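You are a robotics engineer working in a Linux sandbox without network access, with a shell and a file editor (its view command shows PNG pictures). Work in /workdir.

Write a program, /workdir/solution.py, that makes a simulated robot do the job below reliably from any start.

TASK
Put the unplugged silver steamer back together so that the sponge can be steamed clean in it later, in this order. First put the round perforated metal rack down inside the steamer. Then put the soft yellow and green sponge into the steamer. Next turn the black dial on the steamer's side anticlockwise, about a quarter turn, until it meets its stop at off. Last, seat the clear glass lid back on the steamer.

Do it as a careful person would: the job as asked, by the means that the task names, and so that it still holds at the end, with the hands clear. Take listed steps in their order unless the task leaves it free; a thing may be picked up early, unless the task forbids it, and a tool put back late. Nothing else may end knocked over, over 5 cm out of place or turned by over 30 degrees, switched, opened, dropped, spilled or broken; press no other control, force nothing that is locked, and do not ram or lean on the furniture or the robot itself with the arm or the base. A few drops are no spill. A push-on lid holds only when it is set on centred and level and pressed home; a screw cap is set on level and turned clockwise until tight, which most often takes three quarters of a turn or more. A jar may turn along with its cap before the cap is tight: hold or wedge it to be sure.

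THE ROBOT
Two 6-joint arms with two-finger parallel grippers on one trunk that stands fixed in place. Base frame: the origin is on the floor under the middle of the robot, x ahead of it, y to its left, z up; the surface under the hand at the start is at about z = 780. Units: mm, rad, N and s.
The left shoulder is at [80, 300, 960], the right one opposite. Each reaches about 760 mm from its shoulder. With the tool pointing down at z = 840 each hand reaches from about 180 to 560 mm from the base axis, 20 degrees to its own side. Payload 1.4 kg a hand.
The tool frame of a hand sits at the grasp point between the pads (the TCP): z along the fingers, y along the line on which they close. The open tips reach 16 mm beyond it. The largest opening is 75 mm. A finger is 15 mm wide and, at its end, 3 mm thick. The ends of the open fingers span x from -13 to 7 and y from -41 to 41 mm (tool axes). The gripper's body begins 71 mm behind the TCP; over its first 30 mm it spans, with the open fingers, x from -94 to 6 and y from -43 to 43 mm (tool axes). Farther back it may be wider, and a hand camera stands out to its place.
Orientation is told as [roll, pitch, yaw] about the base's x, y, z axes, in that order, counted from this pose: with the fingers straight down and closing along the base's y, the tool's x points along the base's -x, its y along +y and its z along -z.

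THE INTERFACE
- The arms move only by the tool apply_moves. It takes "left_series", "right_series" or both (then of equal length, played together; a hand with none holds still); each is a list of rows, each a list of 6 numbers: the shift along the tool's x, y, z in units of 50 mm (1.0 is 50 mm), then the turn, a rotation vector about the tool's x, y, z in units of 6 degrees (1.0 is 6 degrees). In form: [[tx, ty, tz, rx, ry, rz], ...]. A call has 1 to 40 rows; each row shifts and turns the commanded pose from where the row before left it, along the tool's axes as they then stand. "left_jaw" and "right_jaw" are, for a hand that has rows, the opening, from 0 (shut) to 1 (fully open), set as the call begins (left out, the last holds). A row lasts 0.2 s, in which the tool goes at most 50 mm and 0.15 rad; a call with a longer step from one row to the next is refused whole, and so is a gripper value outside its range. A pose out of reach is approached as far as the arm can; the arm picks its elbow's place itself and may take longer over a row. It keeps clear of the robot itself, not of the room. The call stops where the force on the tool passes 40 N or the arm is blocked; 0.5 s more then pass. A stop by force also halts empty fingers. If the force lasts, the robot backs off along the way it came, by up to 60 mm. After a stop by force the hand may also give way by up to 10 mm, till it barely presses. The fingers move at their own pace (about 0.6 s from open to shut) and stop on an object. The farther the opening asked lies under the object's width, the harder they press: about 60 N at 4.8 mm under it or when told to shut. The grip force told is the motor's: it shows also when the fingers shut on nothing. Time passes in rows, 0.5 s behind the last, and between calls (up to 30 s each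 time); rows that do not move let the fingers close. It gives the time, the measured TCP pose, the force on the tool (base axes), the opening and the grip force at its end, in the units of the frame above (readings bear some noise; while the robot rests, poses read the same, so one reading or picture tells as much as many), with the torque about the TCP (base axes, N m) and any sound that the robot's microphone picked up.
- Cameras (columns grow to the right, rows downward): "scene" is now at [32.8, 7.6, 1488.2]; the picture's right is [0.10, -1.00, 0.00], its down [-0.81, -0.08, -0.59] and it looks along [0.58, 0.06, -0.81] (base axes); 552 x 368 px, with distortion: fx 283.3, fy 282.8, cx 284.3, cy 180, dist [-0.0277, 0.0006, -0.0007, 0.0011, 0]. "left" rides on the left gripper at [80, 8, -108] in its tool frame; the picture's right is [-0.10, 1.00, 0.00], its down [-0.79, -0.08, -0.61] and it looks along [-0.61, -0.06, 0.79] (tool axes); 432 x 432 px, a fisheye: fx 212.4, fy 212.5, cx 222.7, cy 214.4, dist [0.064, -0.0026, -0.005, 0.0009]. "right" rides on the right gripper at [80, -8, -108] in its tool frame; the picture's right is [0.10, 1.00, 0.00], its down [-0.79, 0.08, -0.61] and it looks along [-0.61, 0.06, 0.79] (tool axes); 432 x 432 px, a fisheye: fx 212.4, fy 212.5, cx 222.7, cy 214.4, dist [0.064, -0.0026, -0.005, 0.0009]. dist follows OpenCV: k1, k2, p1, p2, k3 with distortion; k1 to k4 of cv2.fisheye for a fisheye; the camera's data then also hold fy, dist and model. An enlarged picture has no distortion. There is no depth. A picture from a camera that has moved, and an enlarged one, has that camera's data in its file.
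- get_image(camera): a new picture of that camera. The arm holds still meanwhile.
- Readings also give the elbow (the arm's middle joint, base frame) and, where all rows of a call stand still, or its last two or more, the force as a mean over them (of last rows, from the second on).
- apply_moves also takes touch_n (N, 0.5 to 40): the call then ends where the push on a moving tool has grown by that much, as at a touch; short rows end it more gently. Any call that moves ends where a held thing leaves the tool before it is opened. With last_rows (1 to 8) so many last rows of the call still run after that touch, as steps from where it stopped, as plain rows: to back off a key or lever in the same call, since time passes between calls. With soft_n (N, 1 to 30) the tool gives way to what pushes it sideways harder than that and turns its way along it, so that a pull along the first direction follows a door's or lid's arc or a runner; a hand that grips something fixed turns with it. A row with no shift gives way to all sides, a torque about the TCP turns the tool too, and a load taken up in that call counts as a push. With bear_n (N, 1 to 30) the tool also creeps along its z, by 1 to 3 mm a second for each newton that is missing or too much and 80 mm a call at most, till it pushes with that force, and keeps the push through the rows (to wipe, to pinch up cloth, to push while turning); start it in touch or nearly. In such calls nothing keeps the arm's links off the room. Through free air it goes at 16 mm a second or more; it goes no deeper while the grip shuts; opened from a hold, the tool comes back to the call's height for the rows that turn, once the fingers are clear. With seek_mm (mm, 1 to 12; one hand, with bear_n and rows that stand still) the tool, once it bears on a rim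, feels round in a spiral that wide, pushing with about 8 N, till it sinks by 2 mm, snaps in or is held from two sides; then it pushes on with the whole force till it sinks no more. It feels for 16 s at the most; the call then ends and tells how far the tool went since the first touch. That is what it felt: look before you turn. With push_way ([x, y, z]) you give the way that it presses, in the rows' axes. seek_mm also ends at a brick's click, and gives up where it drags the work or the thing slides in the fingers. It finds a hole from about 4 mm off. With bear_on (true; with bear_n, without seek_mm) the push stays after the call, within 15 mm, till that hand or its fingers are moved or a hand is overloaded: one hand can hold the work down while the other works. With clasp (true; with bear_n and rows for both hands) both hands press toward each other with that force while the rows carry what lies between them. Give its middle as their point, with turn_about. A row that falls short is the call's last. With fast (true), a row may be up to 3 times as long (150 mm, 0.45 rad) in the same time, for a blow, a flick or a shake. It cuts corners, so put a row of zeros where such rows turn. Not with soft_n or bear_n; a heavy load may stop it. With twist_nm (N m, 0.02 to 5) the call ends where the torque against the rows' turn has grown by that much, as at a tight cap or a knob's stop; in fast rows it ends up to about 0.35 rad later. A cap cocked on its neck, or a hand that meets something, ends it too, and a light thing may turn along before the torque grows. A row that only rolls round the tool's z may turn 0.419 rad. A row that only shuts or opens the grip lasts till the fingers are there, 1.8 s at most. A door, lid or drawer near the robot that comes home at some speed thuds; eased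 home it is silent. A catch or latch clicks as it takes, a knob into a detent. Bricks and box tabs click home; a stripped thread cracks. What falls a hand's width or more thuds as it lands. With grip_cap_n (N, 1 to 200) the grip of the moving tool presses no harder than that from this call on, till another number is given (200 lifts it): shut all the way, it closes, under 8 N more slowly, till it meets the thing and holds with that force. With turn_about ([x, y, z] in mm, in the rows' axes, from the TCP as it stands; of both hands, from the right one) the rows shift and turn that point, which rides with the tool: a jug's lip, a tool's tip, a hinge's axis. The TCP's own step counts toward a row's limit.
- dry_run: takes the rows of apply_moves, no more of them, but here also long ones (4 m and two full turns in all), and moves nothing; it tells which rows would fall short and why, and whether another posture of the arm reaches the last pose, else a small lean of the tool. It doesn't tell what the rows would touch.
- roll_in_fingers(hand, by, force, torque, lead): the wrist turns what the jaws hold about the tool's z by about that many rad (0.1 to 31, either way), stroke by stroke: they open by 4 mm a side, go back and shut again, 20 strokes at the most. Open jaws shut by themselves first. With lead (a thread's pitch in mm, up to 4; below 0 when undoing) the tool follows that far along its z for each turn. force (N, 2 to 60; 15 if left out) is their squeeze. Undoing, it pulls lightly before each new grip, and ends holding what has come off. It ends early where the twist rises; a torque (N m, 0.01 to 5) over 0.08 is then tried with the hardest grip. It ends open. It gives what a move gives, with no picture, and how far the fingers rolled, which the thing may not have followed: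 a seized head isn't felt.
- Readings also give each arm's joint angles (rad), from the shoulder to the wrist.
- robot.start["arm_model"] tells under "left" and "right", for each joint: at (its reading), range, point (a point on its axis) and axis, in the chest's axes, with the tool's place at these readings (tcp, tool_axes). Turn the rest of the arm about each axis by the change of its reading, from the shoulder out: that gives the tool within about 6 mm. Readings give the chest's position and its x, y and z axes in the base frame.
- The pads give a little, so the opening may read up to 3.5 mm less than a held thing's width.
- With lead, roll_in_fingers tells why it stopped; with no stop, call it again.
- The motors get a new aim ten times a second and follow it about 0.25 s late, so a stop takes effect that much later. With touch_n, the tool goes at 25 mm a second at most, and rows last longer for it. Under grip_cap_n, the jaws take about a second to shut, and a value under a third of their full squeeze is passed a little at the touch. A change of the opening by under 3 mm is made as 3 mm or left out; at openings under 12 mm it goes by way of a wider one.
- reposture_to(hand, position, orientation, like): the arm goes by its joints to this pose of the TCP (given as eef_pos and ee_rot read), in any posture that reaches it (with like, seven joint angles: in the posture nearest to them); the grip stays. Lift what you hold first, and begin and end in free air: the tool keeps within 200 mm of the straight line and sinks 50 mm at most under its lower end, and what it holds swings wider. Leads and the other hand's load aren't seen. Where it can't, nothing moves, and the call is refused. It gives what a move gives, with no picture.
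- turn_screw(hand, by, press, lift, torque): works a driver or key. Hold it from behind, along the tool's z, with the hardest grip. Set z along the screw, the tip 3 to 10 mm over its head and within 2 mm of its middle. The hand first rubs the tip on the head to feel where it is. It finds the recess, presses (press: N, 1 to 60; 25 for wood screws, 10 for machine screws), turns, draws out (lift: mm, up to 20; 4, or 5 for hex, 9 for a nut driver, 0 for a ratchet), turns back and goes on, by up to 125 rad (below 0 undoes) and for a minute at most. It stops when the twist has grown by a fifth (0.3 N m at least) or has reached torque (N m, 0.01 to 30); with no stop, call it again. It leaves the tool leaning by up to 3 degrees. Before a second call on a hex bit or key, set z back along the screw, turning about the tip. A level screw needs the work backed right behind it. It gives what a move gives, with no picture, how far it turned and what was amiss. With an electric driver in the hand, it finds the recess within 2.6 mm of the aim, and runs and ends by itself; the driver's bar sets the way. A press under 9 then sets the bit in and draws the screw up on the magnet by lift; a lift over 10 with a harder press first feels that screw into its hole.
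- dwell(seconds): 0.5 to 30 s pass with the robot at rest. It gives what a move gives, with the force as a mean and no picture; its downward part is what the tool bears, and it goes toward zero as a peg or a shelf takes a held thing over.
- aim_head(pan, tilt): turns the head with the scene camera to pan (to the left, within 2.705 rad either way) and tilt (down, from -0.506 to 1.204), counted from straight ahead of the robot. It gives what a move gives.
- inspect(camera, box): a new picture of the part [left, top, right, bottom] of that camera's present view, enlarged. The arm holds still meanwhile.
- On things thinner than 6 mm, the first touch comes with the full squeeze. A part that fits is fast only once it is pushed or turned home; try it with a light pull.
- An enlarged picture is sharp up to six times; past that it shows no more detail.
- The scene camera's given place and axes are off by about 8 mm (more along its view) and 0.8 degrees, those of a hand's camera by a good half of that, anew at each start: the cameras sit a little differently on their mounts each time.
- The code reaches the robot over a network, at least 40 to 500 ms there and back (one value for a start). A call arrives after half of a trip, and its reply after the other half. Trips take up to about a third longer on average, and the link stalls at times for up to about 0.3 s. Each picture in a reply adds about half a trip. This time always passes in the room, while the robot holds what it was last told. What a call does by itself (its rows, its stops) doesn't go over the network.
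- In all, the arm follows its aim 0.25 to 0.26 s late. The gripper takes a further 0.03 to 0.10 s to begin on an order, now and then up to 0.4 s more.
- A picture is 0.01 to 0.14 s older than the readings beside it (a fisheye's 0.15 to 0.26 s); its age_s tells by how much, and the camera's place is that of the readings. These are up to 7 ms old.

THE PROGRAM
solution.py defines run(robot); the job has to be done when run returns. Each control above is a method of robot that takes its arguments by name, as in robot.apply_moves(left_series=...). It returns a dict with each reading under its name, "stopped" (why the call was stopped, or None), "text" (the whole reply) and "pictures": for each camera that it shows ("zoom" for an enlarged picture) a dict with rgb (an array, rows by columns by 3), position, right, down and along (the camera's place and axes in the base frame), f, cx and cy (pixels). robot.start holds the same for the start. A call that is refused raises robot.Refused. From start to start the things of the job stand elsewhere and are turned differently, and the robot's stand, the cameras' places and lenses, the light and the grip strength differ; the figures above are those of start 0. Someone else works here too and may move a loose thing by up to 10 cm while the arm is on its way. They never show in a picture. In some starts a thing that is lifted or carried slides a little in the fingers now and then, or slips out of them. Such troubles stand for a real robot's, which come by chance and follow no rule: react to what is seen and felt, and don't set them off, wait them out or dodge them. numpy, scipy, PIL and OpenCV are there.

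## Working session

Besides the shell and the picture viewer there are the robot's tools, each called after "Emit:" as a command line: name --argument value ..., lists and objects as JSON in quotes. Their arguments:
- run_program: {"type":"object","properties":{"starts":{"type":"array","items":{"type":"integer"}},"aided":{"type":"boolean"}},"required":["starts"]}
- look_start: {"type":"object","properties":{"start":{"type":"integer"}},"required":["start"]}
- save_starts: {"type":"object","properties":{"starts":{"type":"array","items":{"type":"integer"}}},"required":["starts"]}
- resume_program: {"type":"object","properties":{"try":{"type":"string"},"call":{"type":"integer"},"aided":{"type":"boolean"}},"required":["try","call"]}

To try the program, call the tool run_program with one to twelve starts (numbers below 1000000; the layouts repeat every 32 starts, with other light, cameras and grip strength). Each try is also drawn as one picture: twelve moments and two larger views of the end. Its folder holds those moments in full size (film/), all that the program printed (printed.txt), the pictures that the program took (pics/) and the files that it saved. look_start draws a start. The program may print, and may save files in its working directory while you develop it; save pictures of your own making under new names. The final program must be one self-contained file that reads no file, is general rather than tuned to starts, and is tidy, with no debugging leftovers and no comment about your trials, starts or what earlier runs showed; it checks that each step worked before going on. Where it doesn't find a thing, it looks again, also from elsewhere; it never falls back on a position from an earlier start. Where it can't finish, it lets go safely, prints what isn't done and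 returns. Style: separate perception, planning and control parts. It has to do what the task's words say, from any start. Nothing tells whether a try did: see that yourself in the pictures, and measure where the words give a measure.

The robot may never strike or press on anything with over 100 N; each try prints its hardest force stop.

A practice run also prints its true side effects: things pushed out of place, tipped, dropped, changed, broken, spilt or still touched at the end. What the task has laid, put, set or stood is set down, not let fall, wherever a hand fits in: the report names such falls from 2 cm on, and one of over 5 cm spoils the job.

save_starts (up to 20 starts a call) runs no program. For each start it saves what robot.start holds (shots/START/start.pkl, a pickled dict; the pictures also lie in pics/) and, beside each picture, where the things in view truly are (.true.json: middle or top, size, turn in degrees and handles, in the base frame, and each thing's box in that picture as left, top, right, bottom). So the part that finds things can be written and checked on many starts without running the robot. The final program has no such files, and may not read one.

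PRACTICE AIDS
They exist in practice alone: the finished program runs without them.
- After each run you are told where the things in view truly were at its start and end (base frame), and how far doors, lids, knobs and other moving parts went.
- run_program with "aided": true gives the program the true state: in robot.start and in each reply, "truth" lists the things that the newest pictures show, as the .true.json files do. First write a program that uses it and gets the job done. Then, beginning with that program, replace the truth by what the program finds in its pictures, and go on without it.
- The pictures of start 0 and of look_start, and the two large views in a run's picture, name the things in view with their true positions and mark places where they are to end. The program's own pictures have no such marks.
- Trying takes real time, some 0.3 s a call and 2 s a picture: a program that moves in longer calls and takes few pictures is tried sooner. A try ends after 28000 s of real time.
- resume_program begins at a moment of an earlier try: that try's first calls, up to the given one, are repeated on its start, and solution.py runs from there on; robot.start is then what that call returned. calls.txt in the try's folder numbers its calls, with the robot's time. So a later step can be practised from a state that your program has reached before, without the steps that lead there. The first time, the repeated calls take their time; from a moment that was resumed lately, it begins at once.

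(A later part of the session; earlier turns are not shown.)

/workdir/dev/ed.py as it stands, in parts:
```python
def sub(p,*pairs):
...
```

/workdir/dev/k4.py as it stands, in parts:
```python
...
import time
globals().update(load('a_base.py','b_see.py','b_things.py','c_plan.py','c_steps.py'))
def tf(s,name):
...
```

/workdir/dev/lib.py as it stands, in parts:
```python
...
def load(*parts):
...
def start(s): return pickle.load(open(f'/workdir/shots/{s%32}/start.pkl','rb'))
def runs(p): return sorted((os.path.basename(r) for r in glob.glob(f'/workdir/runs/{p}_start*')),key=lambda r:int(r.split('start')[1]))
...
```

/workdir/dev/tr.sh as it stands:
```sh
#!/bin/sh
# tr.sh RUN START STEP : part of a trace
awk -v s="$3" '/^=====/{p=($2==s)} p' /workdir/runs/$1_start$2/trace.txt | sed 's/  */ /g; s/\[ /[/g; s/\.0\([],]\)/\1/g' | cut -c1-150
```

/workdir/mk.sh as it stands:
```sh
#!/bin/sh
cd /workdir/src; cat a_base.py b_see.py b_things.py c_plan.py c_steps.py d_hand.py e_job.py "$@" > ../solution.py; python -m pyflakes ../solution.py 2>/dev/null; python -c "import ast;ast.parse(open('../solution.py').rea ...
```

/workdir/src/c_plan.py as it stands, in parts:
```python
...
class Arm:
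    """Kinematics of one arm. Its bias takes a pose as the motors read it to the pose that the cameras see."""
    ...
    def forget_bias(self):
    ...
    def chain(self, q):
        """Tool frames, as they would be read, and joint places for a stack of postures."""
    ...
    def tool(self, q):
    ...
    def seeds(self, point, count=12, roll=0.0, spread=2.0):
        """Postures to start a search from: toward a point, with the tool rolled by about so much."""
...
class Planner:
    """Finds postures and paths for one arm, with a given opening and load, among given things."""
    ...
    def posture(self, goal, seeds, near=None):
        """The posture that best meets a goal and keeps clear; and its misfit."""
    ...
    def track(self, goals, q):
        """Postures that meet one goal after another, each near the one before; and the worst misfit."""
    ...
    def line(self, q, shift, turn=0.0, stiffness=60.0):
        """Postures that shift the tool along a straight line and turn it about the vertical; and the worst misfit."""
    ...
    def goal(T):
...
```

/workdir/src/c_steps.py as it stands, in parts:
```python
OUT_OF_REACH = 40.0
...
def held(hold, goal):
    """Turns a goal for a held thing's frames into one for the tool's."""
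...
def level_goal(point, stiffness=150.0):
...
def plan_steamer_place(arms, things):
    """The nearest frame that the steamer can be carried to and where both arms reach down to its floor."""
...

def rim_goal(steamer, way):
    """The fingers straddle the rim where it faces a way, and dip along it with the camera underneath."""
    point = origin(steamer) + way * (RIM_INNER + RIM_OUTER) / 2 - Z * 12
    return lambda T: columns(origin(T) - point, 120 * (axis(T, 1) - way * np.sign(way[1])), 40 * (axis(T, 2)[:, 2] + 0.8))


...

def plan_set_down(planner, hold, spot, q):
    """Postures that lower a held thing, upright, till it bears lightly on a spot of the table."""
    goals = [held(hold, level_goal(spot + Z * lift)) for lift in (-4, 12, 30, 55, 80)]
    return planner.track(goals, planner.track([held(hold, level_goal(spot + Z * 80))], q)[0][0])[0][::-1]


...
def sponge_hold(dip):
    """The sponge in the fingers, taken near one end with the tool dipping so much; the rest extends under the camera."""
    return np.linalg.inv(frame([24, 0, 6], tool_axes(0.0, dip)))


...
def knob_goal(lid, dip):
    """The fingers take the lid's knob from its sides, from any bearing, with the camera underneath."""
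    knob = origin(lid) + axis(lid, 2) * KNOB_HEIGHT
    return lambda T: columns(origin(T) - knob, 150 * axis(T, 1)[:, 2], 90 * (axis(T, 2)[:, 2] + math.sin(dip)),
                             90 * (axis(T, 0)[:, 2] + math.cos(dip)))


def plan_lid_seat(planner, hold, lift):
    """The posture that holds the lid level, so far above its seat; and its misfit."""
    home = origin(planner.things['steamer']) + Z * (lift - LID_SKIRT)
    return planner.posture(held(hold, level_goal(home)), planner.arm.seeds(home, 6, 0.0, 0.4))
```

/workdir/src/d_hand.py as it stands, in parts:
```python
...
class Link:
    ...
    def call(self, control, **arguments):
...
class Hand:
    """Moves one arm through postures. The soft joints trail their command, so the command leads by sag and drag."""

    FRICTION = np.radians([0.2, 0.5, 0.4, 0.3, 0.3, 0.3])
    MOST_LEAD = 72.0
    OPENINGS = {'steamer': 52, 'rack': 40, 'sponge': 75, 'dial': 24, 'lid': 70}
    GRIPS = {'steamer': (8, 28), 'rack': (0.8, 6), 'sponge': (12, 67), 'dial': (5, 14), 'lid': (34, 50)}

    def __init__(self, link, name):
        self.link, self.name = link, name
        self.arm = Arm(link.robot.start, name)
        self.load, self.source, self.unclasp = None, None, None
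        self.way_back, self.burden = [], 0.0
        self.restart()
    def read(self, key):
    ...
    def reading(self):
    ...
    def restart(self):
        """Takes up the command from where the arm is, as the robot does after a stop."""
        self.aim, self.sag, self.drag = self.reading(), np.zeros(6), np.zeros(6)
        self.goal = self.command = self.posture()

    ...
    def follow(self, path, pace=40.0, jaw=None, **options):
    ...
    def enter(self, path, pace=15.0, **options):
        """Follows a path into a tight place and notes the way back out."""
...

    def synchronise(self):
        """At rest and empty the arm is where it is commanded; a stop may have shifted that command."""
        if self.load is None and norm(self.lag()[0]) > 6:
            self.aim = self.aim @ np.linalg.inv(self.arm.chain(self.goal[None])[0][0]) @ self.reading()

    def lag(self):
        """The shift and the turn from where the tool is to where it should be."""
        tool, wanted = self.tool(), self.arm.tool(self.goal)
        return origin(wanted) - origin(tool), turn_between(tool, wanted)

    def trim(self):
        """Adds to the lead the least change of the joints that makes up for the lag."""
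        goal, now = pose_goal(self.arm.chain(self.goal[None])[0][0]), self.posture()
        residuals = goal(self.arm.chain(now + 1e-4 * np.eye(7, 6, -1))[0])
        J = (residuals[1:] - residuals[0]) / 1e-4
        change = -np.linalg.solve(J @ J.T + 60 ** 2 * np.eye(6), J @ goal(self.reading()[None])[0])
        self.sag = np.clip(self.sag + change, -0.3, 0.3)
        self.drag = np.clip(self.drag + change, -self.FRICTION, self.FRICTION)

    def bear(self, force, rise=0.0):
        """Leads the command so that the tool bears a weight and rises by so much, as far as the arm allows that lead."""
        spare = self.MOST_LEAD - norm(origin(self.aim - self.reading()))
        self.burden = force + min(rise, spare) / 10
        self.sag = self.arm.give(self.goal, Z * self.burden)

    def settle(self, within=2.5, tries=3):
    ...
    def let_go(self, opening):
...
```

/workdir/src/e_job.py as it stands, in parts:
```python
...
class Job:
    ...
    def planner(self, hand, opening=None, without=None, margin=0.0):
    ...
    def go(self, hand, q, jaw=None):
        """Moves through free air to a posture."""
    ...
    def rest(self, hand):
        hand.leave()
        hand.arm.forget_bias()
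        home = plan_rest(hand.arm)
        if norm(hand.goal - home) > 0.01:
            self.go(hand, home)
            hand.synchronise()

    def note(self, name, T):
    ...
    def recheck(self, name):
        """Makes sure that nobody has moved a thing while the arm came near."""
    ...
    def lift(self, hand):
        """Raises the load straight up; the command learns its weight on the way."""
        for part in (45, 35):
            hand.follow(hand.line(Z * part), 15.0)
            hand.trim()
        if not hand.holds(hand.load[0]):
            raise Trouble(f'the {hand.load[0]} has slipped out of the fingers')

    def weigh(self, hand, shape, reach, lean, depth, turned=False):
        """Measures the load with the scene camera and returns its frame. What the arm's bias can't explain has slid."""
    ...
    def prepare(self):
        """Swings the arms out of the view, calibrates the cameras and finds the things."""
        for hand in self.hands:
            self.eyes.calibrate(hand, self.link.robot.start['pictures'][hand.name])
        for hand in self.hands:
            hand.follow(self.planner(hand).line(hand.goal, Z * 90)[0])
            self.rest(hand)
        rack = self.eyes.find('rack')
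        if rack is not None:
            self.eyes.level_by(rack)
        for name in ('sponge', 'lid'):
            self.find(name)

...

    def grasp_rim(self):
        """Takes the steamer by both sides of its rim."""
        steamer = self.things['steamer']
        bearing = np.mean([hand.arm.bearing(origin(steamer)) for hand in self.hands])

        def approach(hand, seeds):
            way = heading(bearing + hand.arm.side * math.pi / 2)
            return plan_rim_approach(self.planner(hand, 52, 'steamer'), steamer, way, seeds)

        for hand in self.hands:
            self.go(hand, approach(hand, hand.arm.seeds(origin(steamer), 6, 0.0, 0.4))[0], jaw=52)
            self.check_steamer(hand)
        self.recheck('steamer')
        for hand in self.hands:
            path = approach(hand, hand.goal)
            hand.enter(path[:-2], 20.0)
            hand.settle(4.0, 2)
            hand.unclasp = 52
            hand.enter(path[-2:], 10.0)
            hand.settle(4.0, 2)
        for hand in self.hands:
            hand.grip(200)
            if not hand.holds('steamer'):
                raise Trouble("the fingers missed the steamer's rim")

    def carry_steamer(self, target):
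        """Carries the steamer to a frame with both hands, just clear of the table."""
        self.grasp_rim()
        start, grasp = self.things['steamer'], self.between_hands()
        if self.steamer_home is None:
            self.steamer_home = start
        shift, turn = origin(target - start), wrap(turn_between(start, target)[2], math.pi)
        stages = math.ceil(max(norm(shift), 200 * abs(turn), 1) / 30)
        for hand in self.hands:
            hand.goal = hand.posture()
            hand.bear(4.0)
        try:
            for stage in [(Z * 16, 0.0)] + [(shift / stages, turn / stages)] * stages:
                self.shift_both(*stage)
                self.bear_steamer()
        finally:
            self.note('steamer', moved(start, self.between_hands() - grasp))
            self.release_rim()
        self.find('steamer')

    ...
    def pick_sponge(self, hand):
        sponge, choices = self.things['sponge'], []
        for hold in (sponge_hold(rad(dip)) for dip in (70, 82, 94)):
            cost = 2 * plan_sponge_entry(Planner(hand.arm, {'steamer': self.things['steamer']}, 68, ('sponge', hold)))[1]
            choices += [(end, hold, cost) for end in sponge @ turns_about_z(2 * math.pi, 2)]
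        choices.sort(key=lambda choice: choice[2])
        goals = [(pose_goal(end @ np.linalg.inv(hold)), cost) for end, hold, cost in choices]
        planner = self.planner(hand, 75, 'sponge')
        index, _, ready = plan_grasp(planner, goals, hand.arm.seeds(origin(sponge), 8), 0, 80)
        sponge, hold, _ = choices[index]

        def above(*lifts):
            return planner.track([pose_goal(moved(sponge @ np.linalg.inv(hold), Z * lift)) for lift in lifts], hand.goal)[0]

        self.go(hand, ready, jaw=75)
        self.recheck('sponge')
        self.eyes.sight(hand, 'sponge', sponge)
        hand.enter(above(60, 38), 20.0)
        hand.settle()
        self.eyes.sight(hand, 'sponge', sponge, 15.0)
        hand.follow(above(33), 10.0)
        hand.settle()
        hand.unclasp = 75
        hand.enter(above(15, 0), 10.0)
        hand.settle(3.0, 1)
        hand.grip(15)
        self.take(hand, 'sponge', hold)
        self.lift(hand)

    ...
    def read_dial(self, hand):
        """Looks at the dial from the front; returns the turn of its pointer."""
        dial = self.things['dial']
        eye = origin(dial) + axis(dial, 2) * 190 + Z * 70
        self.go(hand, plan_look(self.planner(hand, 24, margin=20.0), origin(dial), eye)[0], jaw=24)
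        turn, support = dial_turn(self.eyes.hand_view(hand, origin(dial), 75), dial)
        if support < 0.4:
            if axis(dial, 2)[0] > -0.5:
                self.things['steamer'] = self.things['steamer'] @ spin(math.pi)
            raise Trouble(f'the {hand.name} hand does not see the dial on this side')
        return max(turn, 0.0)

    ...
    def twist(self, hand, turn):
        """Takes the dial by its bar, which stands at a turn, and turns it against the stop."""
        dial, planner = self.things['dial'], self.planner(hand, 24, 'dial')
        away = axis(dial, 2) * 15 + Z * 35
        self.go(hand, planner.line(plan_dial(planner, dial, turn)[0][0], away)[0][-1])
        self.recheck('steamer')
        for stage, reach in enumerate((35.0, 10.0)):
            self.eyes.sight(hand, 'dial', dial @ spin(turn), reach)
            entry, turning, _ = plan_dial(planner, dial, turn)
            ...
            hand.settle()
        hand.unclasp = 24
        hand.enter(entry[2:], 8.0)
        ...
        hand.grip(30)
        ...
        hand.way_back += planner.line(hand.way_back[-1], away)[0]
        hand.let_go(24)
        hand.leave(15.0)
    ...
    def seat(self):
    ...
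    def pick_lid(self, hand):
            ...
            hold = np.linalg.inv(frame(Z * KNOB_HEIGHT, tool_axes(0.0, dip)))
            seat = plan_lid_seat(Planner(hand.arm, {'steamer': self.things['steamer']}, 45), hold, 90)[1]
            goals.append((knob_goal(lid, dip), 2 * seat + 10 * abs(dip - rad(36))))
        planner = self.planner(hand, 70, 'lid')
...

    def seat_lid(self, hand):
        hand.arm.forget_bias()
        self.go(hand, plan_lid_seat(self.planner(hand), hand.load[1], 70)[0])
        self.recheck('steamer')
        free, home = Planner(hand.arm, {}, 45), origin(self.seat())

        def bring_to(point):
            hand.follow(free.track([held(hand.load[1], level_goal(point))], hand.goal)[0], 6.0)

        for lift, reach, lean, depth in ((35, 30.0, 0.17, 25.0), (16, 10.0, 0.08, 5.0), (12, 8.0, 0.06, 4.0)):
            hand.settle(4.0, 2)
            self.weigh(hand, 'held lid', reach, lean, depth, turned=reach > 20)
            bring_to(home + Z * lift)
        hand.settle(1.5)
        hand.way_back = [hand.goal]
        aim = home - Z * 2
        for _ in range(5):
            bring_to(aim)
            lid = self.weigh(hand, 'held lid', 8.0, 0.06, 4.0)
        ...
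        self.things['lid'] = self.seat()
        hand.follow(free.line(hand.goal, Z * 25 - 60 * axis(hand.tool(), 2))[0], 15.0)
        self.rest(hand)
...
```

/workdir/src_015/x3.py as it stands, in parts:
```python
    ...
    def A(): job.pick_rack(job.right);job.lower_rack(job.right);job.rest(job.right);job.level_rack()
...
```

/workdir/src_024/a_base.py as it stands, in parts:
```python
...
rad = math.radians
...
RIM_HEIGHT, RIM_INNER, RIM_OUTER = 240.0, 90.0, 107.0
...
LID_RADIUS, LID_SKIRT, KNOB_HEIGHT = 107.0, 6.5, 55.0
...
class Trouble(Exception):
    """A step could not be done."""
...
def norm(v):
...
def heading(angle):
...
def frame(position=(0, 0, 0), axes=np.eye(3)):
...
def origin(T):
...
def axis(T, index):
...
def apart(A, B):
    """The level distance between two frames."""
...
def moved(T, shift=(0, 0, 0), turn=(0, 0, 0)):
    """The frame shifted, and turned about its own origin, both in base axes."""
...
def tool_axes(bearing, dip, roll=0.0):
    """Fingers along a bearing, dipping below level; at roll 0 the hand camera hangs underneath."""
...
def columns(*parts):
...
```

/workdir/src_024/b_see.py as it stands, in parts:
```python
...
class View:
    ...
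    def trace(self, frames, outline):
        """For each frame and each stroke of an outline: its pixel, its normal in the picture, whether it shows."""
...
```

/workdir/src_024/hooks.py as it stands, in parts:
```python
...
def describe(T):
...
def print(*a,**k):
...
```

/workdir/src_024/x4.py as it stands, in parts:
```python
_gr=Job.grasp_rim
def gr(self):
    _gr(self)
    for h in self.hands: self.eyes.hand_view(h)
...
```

```bash
cd /workdir/dev; for s in 32 61 62 55; do echo == $s; sh tr.sh 025 $s put_sponge | sed -n '/go<lower_sponge/,/leave/p' | grep -v "fit steamer" | tail -16| cut -c1-112; done
```

```text
== 32
 116 fit sponge lower_sponge<put_sponge 0.52 [453.1 -14.2 1109.7] yaw 115 tilt 32.8 high 34 off [2. -1. 4.] [-1.
 plan_sponge_entry 29 [452.8 -18.3 934.6] yaw 42 tilt 37.1 high 73
 TRUE sponge c [465, -22, 1122]
 117 r lower_sponge<put_sponge [440 -2 1133][61 49 -46] lag [-3 0 -6] 1.1 sag [0 -1 0 0 0 0] F [8 5 6] op 36.1
 TRUE sponge c [460, -22, 1073]
 118 r lower<lower_sponge [440 -2 1088][64 52 -29] lag [3 1 3] 1.2 sag [0 0 1 0 0 0] F [0 0 -1] op 36.1
 TRUE sponge c [466, -28, 1023]
 119 r lower<lower_sponge [451 -8 1038][60 51 -15] lag [-5 -3 -5] 1.8 sag [0 0 1 -1 0 0] F [0 1 2] op 36.1
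 TRUE sponge c [470, -28, 985]
 120 r lower<lower_sponge [459 -8 1000][66 53 6] lag [-3 1 -2] 1.2 sag [0 0 1 0 0 0] F [-5 -2 -1] op 36.1
 TRUE sponge c [472, -22, 941]
 121 r lower<lower_sponge [468 -4 953][72 57 26] lag [-1 -1 -2] 0.6 sag [0 0 1 1 0 1] F [-8 -3 -3] op 36.1
 TRUE sponge c [474, -22, 942]
 122 r jaw let_go<lower_sponge [466 -4 952][73 57 28] op 68.1
 TRUE sponge c [480, 31, 937]
 123 r leave<lower_sponge [431 -5 1127][63 51 -43] lag [6 3 0] 1.7 sag [0 0 1 1 0 1] F [-2 -2 -3] op 68.1
== 61
 133 r go<lower_sponge [472 -17 1112][32 58 82] lag [0 2 -1] 0.5 sag [0 0 0 0 0 0] F [1 -1 0] op 36.2
 136 fit sponge lower_sponge<put_sponge 0.46 [458.8 -3.9 1100.1] yaw -56 tilt 33.4 high 27 off [-6. -2. 3.] [2. 
 plan_sponge_entry 8 [459.7 9.9 930.4] yaw 15 tilt 27.7 high 29
 TRUE sponge c [455, 7, 1120]
 137 r lower_sponge<put_sponge [472 -14 1117][37 57 94] lag [1 2 -6] 0.8 sag [0 0 0 0 0 0] F [5 2 3] op 36.2
 TRUE sponge c [456, 10, 1067]
 138 r lower<lower_sponge [478 -6 1068][36 59 73] lag [-1 0 9] 0.9 sag [0 0 0 0 0 0] F [2 2 2] op 36.2
 TRUE sponge c [455, 12, 1024]
 139 r lower<lower_sponge [480 10 1031][33 58 34] lag [0 -2 -9] 1.1 sag [0 0 0 0 0 0] F [0 1 1] op 36.2
 TRUE sponge c [455, 10, 972]
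 140 r lower<lower_sponge [479 15 979][30 63 16] lag [1 1 4] 0.3 sag [0 0 0 0 0 0] F [6 4 5] op 36.2
 TRUE sponge c [456, 13, 937]
 141 r lower<lower_sponge [479 20 943][28 66 9] lag [1 -1 -1] 0.4 sag [0 0 0 0 0 0] F [-8 -8 -4] op 36.2
 TRUE sponge c [465, 13, 911]
 142 r jaw let_go<lower_sponge [480 19 943][27 66 9] op 68.3
 143 r leave<lower_sponge [471 -13 1114][37 57 94] lag [2 1 -3] 0.5 sag [0 0 0 0 0 0] F [-4 -2 -4] op 68.3
== 62
 TRUE sponge c [476, -19, 1100]
 TRUE sponge c [477, -18, 1101]
 117 r lower_sponge<put_sponge [464 6 1108][23 50 -74] lag [-2 -1 5] 0.3 sag [0 0 0 0 0 0] F [1 1 0] op 34.4
 TRUE sponge c [473, -16, 1075]
 118 r lower<lower_sponge [469 5 1086][21 50 -53] lag [1 1 -8] 1.0 sag [0 -1 0 0 0 0] F [-3 -2 -2] op 34.4
 TRUE sponge c [474, -16, 1009]
 119 r lower<lower_sponge [485 -7 1022][18 57 -12] lag [2 2 3] 0.9 sag [0 0 0 0 0 0] F [-3 -3 -2] op 34.4
 TRUE sponge c [477, -12, 974]
 120 r lower<lower_sponge [491 -7 985][18 61 -1] lag [0 0 -1] 0.4 sag [0 0 0 0 0 0] F [-11 -8 -6] op 34.4
 TRUE sponge c [481, -9, 935]
 121 r lower<lower_sponge [496 -4 945][17 65 0] lag [-2 -3 -2] 0.8 sag [0 0 0 0 0 0] F [-10 -7 -4] op 34.4
 TRUE sponge c [479, -11, 927]
 122 r settle<lower_sponge [494 -6 936][16 66 -2] lag [0 0 7] 0.7 sag [0 0 0 0 0 0] F [5 4 2] op 34.4
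 TRUE sponge c [489, -9, 911]
 123 r jaw let_go<lower_sponge [493 -8 933][15 67 -2] op 68.5
 124 r leave<lower_sponge [461 3 1108][22 51 -76] lag [1 3 5] 1.2 sag [0 0 0 0 0 0] F [-1 -3 -3] op 68.5
== 55
 TRUE sponge c [472, -12, 1116]
 188 r lower_sponge<put_sponge [490 -34 1124][18 49 61] lag [-2 0 0] 0.9 sag [0 0 0 0 0 0] F [-4 -5 -6] op 34.3
 TRUE sponge c [469, -8, 1075]
 189 r lower<lower_sponge [491 -21 1090][21 50 36] lag [0 -1 0] 0.3 sag [0 0 0 1 0 0] F [-2 -2 -2] op 34.3
 TRUE sponge c [470, -4, 1010]
 190 r lower<lower_sponge [492 -2 1030][24 54 2] lag [-1 0 0] 0.5 sag [0 0 0 1 0 0] F [6 4 4] op 34.3
 TRUE sponge c [467, -4, 974]
 191 r lower<lower_sponge [488 2 993][23 59 -8] lag [1 2 -5] 0.4 sag [0 0 0 1 0 0] F [-1 -1 1] op 34.3
 TRUE sponge c [468, -1, 927]
 192 r lower<lower_sponge [490 6 944][21 63 -13] lag [0 -1 3] 0.4 sag [0 1 0 1 0 0] F [7 4 6] op 34.3
 TRUE steamer c [492, 3, 900] y -94.0 t 0
 TRUE sponge c [472, -2, 911]
 TRUE dial c [377, 12, 832] n 120.0
 193 r jaw let_go<lower_sponge [491 3 945][20 63 -14] op 68.1
 TRUE sponge c [472, -1, 911]
 194 r leave<lower_sponge [487 -35 1124][17 50 60] lag [1 1 0] 0.5 sag [0 1 0 1 0 0] F [-3 -2 -4] op 68.4
```

```bash
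cd /workdir; grep -l -E "has been moved|slipped|left the tool" runs/*/trace.txt | while read f; do echo $f $(grep -E "^PRINT" $f | grep -E "has been moved|slipped|left the tool" | cut -c7-60 | head -2); done
```

```text
runs/015_start3/trace.txt
runs/017_start13/trace.txt turn_dial: the right arm fell short: stopped in row 34
runs/017_start25/trace.txt turn_dial: the left arm fell short: stopped in row 1 ( put_lid: the left arm fell short: stopped in row 6 (le
runs/020_start0/trace.txt
runs/021_start0/trace.txt draw_steamer_near: a move fell short: stopped in row 6 draw_steamer_near: a move fell short: stopped in row 5
runs/021_start30/trace.txt return_steamer: a move fell short: stopped in row 6 (l
runs/024_start0/trace.txt return_steamer: a move fell short: stopped in row 6 (r
```

```bash
cd /workdir; grep -h -E "left the tool" runs/015_start3/trace.txt runs/017_start13/trace.txt runs/017_start25/trace.txt | cut -c1-150; cat > dev/mv.py <<'EOF'
"""things whose true place at the grasp differs from that at the start"""
from lib import *
import re
for p in sys.argv[1:]:
  for r in runs(p):
    first={};o=[];prev={};lastmove=''
    for l in open(f'/workdir/runs/{r}/trace.txt'):
        if re.match(r'  \d+ [lr] ',l): lastmove=l.split()[0]+l.split()[2]
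        m=re.match(r'\s+TRUE (\w+) c (\[.*?\])',l)
        if m:
            c=np.array(eval(m[2]));n=m[1]
            if n in prev and n!='dial' and abs(c[2]-prev[n][2])<2 and abs(c[2]-first[n][2])<2 and np.linalg.norm(c-prev[n])>15 and 'both' not in lastmove: o.append((n,(c-prev[n]).astype(int).tolist(),lastmove))
            if n in prev and c[2]<prev[n][2]-60 and abs(c[2]-first[n][2])<30: o.append((n,'fell',lastmove))
            prev[n]=c;first.setdefault(n,c)
    if o: print(r,o)
EOF
cd dev; python mv.py 015 016 017 018 019 025
```

```text
   !! 31 stopped in row 1 (left hand): the held thing left the tool; the commanded pose is now the measured one [('stopped in row 1 (left hand)', 'the
TROUBLE the left arm fell short: stopped in row 1 (left hand): the held thing left the tool; the commanded pose is now the measured one
   !! 162 stopped in row 34 (right hand): the held thing left the tool; the commanded pose is now the measured one [('heard', 'click, click'), ('stops
PRINT turn_dial: the right arm fell short: stopped in row 34 (right hand): the held thing left the tool; the commanded pose is now the measured one
   !! 126 stopped in row 1 (left hand): the held thing left the tool; the commanded pose is now the measured one [('stopped in row 1 (left hand)', 'th
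PRINT turn_dial: the left arm fell short: stopped in row 1 (left hand): the held thing left the tool; the commanded pose is now the measured one
   !! 149 stopped in row 6 (left hand): the held thing left the tool; the commanded pose is now the measured one [('stopped in row 6 (left hand)', 'th
PRINT put_lid: the left arm fell short: stopped in row 6 (left hand): the held thing left the tool; the commanded pose is now the measured one
015_start0 [('sponge', [0, -36, 0], '31turn_dial<C')]
015_start3 [('lid', [-29, 7, 0], '35set_jaw<run')]
016_start8 [('steamer', [46, 11, 0], '117leave<rest')]
018_start36 [('lid', [18, -5, 0], '143pick_lid<fetch')]
018_start49 [('lid', [31, 2, 0], '177pick_lid<fetch')]
018_start61 [('lid', [68, -69, 0], '42go<rest')]
```

```bash
cd /workdir; grep -E "TRUE lid|^  4[0-3] " runs/018_start61/trace.txt | head -9 | cut -c1-120; echo; grep -E "TRUE lid" runs/025_start61/trace.txt | head -3; echo; for s in 36 49; do sed 's/  */ /g' runs/018_start$s/trace.txt | sed -n '/===== put_lid/,/PRINT/p' | cut -c1-125 | tail -11; done
```

```text
      TRUE lid c [424.0, 396.0, 811.0] y -60.0 t 0
  40 r jaw let_go<set_down [486 -48 845][86  4 90] op 40.5
  41 r set_down<fetch [ 480 -122  854][84  4 89] lag [1 0 2] 0.4 sag [0 0 0 0 0 0] F [ 6  1 -5] op 40.5
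  42 r go<rest [ 234 -628 1011][-62  60   0] lag [ 0  1 -1] 0.2 sag [0 0 0 0 0 0] F [1 0 0] op 40.5
      TRUE lid c [492.0, 327.0, 811.0] y -61.0 t 0

      TRUE lid c [424.0, 396.0, 811.0] y -60.0 t 0
      TRUE lid c [425.0, 395.0, 811.0] y -60.0 t 0
      TRUE lid c [408.0, 391.0, 834.0] y -62.0 t 5

 120 fit lid sight<pick_lid 0.30 [472.1 223. 788.9] yaw -33 tilt 1.8 high -40 off [-10. -13. 9.] [ -1. -2. -11.]
 121 l pick_lid<fetch [442 227 865][15 28 0] lag [ 2 -1 3] 0.8 sag [0 0 0 0 0 0] F [-1 2 3] op 69.7
 122 l settle<pick_lid [445 225 869][16 27 0] lag [-1 1 -1] 0.3 sag [0 0 0 0 0 0] F [1 1 0] op 69.7
 123 fit lid sight<pick_lid 0.26 [475.1 225.2 781. ] yaw -33 tilt 2.3 high -140 off [ -7. -11. 1.] [ -2. 2. -11.]
 124 l pick_lid<fetch [484 234 839][17 27 0] lag [-2 2 -2] 0.6 sag [0 0 0 0 0 0] F [-2 0 0] op 69.7
 125 l settle<pick_lid [484 236 839][17 27 0] lag [-2 0 -2] 0.3 sag [0 0 0 0 0 0] F [-1 0 2] op 69.7
 126 l settle<pick_lid [480 236 836][17 28 0] lag [2 0 2] 0.6 sag [0 0 0 0 0 0] F [-2 -1 2] op 69.7
 127 l settle<pick_lid [481 236 836][17 28 0] lag [1 0 1] 0.4 sag [0 0 0 0 0 0] F [ 0 0 -1] op 69.7
 TRUE lid c [501.0, 231.0, 811.0] y 71.0 t 0
 128 l jaw grip<pick_lid [480 238 836][18 28 1] op 0.0
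PRINT put_lid: the fingers missed the lid
 169 fit steamer measure<find 0.59 [ 598.5 20.6 1021.7] yaw -179 tilt 0.5 high 98 off [-1. 3. 2.] [ 0. 0. -89.]
 170 l go<pick_lid [440 283 882][21 28 0] lag [ 1 -1 1] 0.3 sag [0 0 0 0 0 0] F [0 1 2] op 69.9
 172 fit lid measure<shifted 0.32 [492.7 301.4 768.9] yaw -9 tilt 1.2 high -24 off [ 7. 15. -11.] [-0. -1. -1.]
 173 fit lid sight<pick_lid 0.28 [480.6 281.2 771.6] yaw -27 tilt 3.3 high -159 off [ -5. -18. -8.] [ -2. 3. -18.]
 174 l pick_lid<fetch [447 286 868][22 28 0] lag [ 1 -2 1] 0.4 sag [0 0 0 0 0 0] F [-3 1 1] op 69.9
 175 l settle<pick_lid [449 283 869][22 27 0] lag [-1 1 0] 0.3 sag [0 0 0 0 0 0] F [-4 0 -1] op 69.9
 176 fit lid sight<pick_lid 0.22 [487.1 288.4 783.7] yaw -15 tilt 4.3 high -53 off [ 1. -10. 4.] [-3. -3. -7.]
 177 l pick_lid<fetch [486 297 838][26 28 0] lag [ 0 2 -1] 0.4 sag [0 0 0 0 0 0] F [-3 -1 1] op 69.9
 TRUE lid c [525.0, 292.0, 811.0] y -179.0 t 0
 178 l jaw grip<pick_lid [487 298 839][26 28 0] op 0.0
PRINT put_lid: the fingers missed the lid
```

```bash
cd /workdir/dev; cat > e9.py <<'EOF'
from ed import sub
sub('d_hand.py',
('MOST_LEAD = 72.0','MOST_LEAD = 74.0'),
("'dial': 24, 'lid': 70}","'dial': 27, 'lid': 70}"),
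('''        """Takes up the command from where the arm is, as the robot does after a stop."""
''','''        """Takes up the command from where the arm is, as the robot roughly does after a stop."""
        self.in_step = False
'''),
(('    def synchronise(self):','    def lag(self):'),'''    def synchronise(self):
        """Sets the robot's commanded pose outright, so that it is known exactly again. Needs free air."""
        if not self.in_step:
            aim = self.arm.chain(self.goal[None])[0][0]
            angles = Rotation.from_matrix(aim[:3, :3] * [-1, 1, -1]).as_euler('xyz')
            with contextlib.suppress(Trouble):
                reply = self.link.call('reposture_to', hand=self.name, position=origin(aim).tolist(),
                                       orientation=angles.tolist(), like=np.insert(self.goal, 2, 0).tolist())
                self.restart()
                if not reply['stopped']:
                    self.aim, self.goal, self.command, self.in_step = aim, goal, goal, True

'''.replace("            aim = self.arm.chain(self.goal[None])[0][0]\n","            goal, aim = self.goal, self.arm.chain(self.goal[None])[0][0]\n").replace("np.insert(self.goal","np.insert(goal")),
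('''    def trim(self):
''','''    def spare_lead(self):
        """How much farther the command may lie from the tool before the robot takes the arm for blocked."""
        return self.MOST_LEAD - norm(origin(self.aim - self.tool()))

    def trim(self):
'''),
('''        self.sag = np.clip(self.sag + change, -0.3, 0.3)
''','''        change *= np.clip(self.spare_lead() / max(self.lag()[0][2], 1e-3), 0, 1) if self.lag()[0][2] > 0 else 1
        self.sag = np.clip(self.sag + change, -0.3, 0.3)
'''),
('''        spare = self.MOST_LEAD - norm(origin(self.aim - self.reading()))
        self.burden = force + min(rise, spare) / 10
''','''        self.burden = force + min(rise, self.spare_lead()) / 10
'''))
sub('d_hand.py',('''        change *= np.clip(self.spare_lead() / max(self.lag()[0][2], 1e-3), 0, 1) if self.lag()[0][2] > 0 else 1
''','''        rise = self.lag()[0][2]
        if rise > 0:
            change *= np.clip(self.spare_lead() / rise, 0, 1)
'''))
sub('c_steps.py',
(('def rim_goal(steamer, way):','def plan_set_down('),'''def rim_goal(steamer, way, dip):
    """The fingers straddle the rim where it faces a way, and dip along it with the camera underneath."""
    point = origin(steamer) + way * (RIM_INNER + RIM_OUTER) / 2 - Z * 12
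    return lambda T: columns(origin(T) - point, 120 * (axis(T, 1) - way * np.sign(way[1])),
                             40 * (axis(T, 2)[:, 2] + math.sin(dip)))


def plan_rim_approach(planner, steamer, far, way, seeds):
    """Postures that bring the open fingers down over the rim, dipping no more than they can at the carry's far end."""
    q = planner.posture(rim_goal(moved(far, Z * 20), way, rad(50)), seeds)[0]
    dip = max(math.asin(-axis(planner.arm.tool(q), 2)[2]), rad(34))
    q, misfit = planner.posture(rim_goal(steamer, way, dip), seeds)
    if misfit > OUT_OF_REACH:
        raise Trouble("the steamer's rim is out of reach")
    return planner.line(q, Z * 35 - 70 * axis(planner.arm.tool(q), 2))[0][::-1] + [q]


'''),
('frame([24, 0, 6], tool_axes(0.0, dip))','frame([27, 0, 9], tool_axes(0.0, dip))'),
('''    """The fingers take the lid's knob from its sides, from any bearing, with the camera underneath."""
''','''    """The fingers reach a little past the middle of the lid's knob, from any bearing, with the camera underneath."""
'''),
('''columns(origin(T) - knob, 150 * axis(T, 1)[:, 2], 90 * (axis(T, 2)[:, 2] + math.sin(dip)),
                             90 * (axis(T, 0)[:, 2] + math.cos(dip)))''','''columns(origin(T) - axis(T, 2) * [5, 5, 0] - knob, 150 * axis(T, 1)[:, 2],
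                             90 * (axis(T, 2)[:, 2] + math.sin(dip)), 90 * (axis(T, 0)[:, 2] + math.cos(dip)))'''),
(('def plan_lid_seat(',None),'''def plan_lid_hover(planner, hold):
    """The posture that holds the lid level and high, as nearly over the steamer as the arm gets with reach to spare.

    Also returns its misfit.
    """
    above = origin(planner.things['steamer']) + Z * 140

    def high(lid):
        return columns((origin(lid) - above) * [0.2, 0.2, 1], 150 * (axis(lid, 2) - Z))

    q, misfit = planner.posture(held(hold, high), planner.arm.seeds(above, 6, 0.0, 0.4))
    return planner.line(q, -Z * 40)[0][-1], misfit
'''))
sub('e_job.py',
('''            self.go(hand, home)
            hand.synchronise()
''','''            self.go(hand, home)
        hand.synchronise()
'''),
(('    def grasp_rim(self):','        for hand in self.hands:\n            self.go(hand, approach('),'''    def grasp_rim(self, target):
        """Takes the steamer by both sides of its rim, so that the hands can bring it to a frame."""
        steamer = self.things['steamer']
        far = max(steamer, target, key=lambda T: origin(T)[0])
        bearing = np.mean([hand.arm.bearing(origin(far)) for hand in self.hands])

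        def approach(hand, seeds):
            way = heading(bearing + hand.arm.side * math.pi / 2)
            return plan_rim_approach(self.planner(hand, 52, 'steamer'), steamer, far, way, seeds)

'''),
('        self.grasp_rim()\n','        self.grasp_rim(target)\n'),
('''        hand.settle(3.0, 1)
        hand.let_go(68)
''','''        hand.trim()
        hand.follow(hand.line(-Z * 9, stiffness=20.0), 6.0)
        hand.let_go(68)
'''),
('self.planner(hand, 24,','self.planner(hand, 27,'),('jaw=24','jaw=27'),('unclasp = 24','unclasp = 27'),('let_go(24)','let_go(27)'),
("plan_lid_seat(Planner(hand.arm, {'steamer': self.things['steamer']}, 45), hold, 90)[1]","plan_lid_hover(Planner(hand.arm, {'steamer': self.things['steamer']}, 45), hold)[1]"),
("            seat = plan_lid","            misfit = plan_lid"),("2 * seat + 10","2 * misfit + 10"),
(('    def seat_lid(self, hand):','        aim = home - Z * 2'),'''    def seat_lid(self, hand):
        hand.arm.forget_bias()
        hover = plan_lid_hover(self.planner(hand), hand.load[1])[0]
        hand.follow(hand.line(Z * origin(hand.arm.tool(hover) - hand.tool())[2]), 25.0)
        hand.settle(6.0, 1)
        self.go(hand, hover)
        self.recheck('steamer')
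        free, home = Planner(hand.arm, {}, 45), origin(self.seat())

        def bring_to(point, pace=6.0):
            hand.enter(free.track([held(hand.load[1], level_goal(point))], hand.goal)[0], pace)

        for lift, reach, lean, depth in ((45, 35.0, 0.17, 30.0), (18, 15.0, 0.1, 10.0), (12, 8.0, 0.06, 4.0)):
            hand.settle(5.0, 2)
            self.weigh(hand, 'held lid', reach, lean, depth, turned=reach > 20)
            bring_to(home + Z * lift, max(6.0, lift / 4))
        hand.settle(1.5)
'''),
("hand.follow(free.line(hand.goal, Z * 25 - 60 * axis(hand.tool(), 2))[0], 15.0)","hand.follow(hand.line(Z * 25 - 60 * axis(hand.tool(), 2)), 15.0)"),
)
EOF
python e9.py; cd ..; ./mk.sh hooks.py x3.py; sed -i 's/def gr(self):/def gr(self,t):/; s/_gr(self)/_gr(self,t)/' src/x4.py; cd dev; cat > k10.py <<'EOF'
from k4 import *
globals().update(load('a_base.py','b_see.py','b_things.py','c_plan.py','c_steps.py','d_hand.py'))
exec(open('/workdir/src/hooks.py').read().split('def describe')[1].join(['def describe','']).split('def thing')[0])
for s in (1,7,13,3,25,0,23,19,2,29,30):
    T={n:tf(s,n) for n in('steamer','rack','sponge','lid')};st=start(s);A=[Arm(st,n) for n in('left','right')];a=A[0];o=[]
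    for dip in np.radians([25,32,39,46,53]):
        hold=np.linalg.inv(frame(Z*KNOB_HEIGHT,tool_axes(0.0,dip)));P=Planner(a,{'steamer':T['steamer']},45)
        q,m=plan_lid_hover(P,hold);L=a.tool(q)@hold
        q2,m2=P.posture(held(hold,level_goal(origin(T['steamer'])+Z*38.5)),q)
        o.append('%2.0f %3.0f/%3.0f e%.2f|%.0f e%.2f'%(m,apart(L,T['steamer']),origin(L)[2]-1020,q[2],m2,q2[2]))
    near=plan_steamer_place(A,T);S=T['steamer'];b=np.mean([x.bearing(origin(S)) for x in A]);r=[]
    for x in A:
        for at in(S,near):
            p=plan_rim_approach(Planner(x,{k:T[k] for k in T if k!='steamer'},52),at,S,heading(b+x.side*math.pi/2),x.seeds(origin(at),6,0.,.4));r.append('['+describe(x.tool(p[-1])).split('][')[1]+'%.2f'%p[-1][2])
    print(s,'L%.0f'%a.reach(S),*o[:4],*r,sep='  ')
EOF
python k10.py
```

```text
1  L477   0   1/101 e1.22|0 e1.59   1   5/101 e0.90|0 e1.41   9  40/ 99 e0.92|0 e1.17  18  74/ 96 e0.93|0 e0.88  [-4 50  0]1.55  [-4 50  0]1.55  [-4 50  0]1.78  [-4 50  0]1.78
7  L505   0   1/101 e1.05|0 e1.47   5  23/100 e0.89|0 e1.27  14  57/ 98 e0.91|0 e1.00  23  91/ 95 e0.93|1 e0.60  [-7 50  0]1.41  [-7 50  0]1.41  [-7 50  0]1.83  [-7 50  0]1.83
13  L504   0   1/101 e1.05|0 e1.48   5  23/100 e0.89|0 e1.27  14  57/ 98 e0.91|0 e1.00  22  91/ 95 e0.93|1 e0.60  [-4 50  0]1.42  [-4 50  0]1.42  [-4 50  0]1.69  [-4 50  0]1.69
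3  L519   0   2/101 e0.90|0 e1.40   8  35/ 99 e0.89|0 e1.17  16  68/ 97 e0.91|0 e0.86  25 102/ 94 e0.93|6 e0.60  [ 0 50  0]1.31  [ 0 50  0]1.31  [ 0 50  0]1.31  [ 0 50  0]1.31
25  L519   0   2/101 e0.90|0 e1.40   8  35/ 99 e0.89|0 e1.17  16  68/ 97 e0.91|0 e0.86  25 102/ 94 e0.93|6 e0.60  [ 0 50  0]1.31  [ 0 50  0]1.32  [ 0 50  0]1.31  [ 0 50  0]1.35
0  L598  13  59/ 98 e0.87|0 e0.83  21  90/ 96 e0.88|7 e0.60  30 123/ 94 e0.90|21 e0.60  38 155/ 91 e0.91|34 e0.60  [ 1 46  0]0.78  [ 1 46  0]1.41  [ 1 43  0]0.77  [ 1 43  0]1.49
23  L611  16  68/ 98 e0.87|0 e0.66  23 100/ 96 e0.88|12 e0.60  32 132/ 93 e0.89|26 e0.60  40 164/ 91 e0.91|39 e0.60  [ 2 43  0]0.77  [ 2 43  0]1.50  [ 2 38  0]0.75  [ 2 38  0]1.59
19  L629  18  80/ 97 e0.87|5 e0.60  26 111/ 95 e0.88|18 e0.60  34 143/ 93 e0.89|32 e0.60  43 174/ 90 e0.91|45 e0.60  [-6 40  0]0.76  [-6 40  0]1.54  [-6 50  0]0.99  [-6 50  0]1.34
2  L649  22  96/ 97 e0.87|14 e0.60  30 127/ 95 e0.88|27 e0.60  38 158/ 92 e0.89|40 e0.60  46 189/ 90 e0.90|53 e0.60  [-1 35  0]0.74  [-1 35  0]1.67  [-1 38  0]0.75  [-1 38  0]1.61
29  L607  15  66/ 98 e0.87|0 e0.71  23  97/ 96 e0.88|11 e0.60  31 129/ 94 e0.89|24 e0.60  40 161/ 91 e0.91|38 e0.60  [ 8 44  0]0.77  [ 8 44  0]1.51  [ 8 26  0]0.60  [ 8 34  0]1.69
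30  L647  22  95/ 97 e0.87|13 e0.60  29 125/ 95 e0.88|26 e0.60  38 156/ 92 e0.89|39 e0.60  46 188/ 90 e0.90|52 e0.60  [ 0 36  0]0.74  [ 0 36  0]1.66  [ 0 36  0]0.74  [ 0 36  0]1.66
```

```bash
cd /workdir; ls; cat mk.sh; wc -l src/*.py solution.py; ls runs | tail -20
```

```text
dev
mk.sh
pics
runs
shots
solution.py
src
src_015
src_017
src_024
start0
#!/bin/sh
cd /workdir/src; cat a_base.py b_see.py b_things.py c_plan.py c_steps.py d_hand.py e_job.py "$@" > ../solution.py; python -m pyflakes ../solution.py 2>/dev/null; python -c "import ast;ast.parse(open('../solution.py').read())"
   141 src/a_base.py
   156 src/b_see.py
   157 src/b_things.py
   236 src/c_plan.py
   216 src/c_steps.py
   281 src/d_hand.py
   576 src/e_job.py
    90 src/hooks.py
    32 src/x1.py
    16 src/x2.py
     4 src/x3.py
    12 src/x4.py
    10 src/x5.py
    21 src/x6.py
  1857 solution.py
  3805 total
021_start19
021_start29
021_start30
022_start4
023_start30
023_start4
024_start0
024_start2
024_start30
025_start32
025_start34
025_start43
025_start49
025_start53
025_start55
025_start61
025_start62
026_start55
027_start55
028_start55
```

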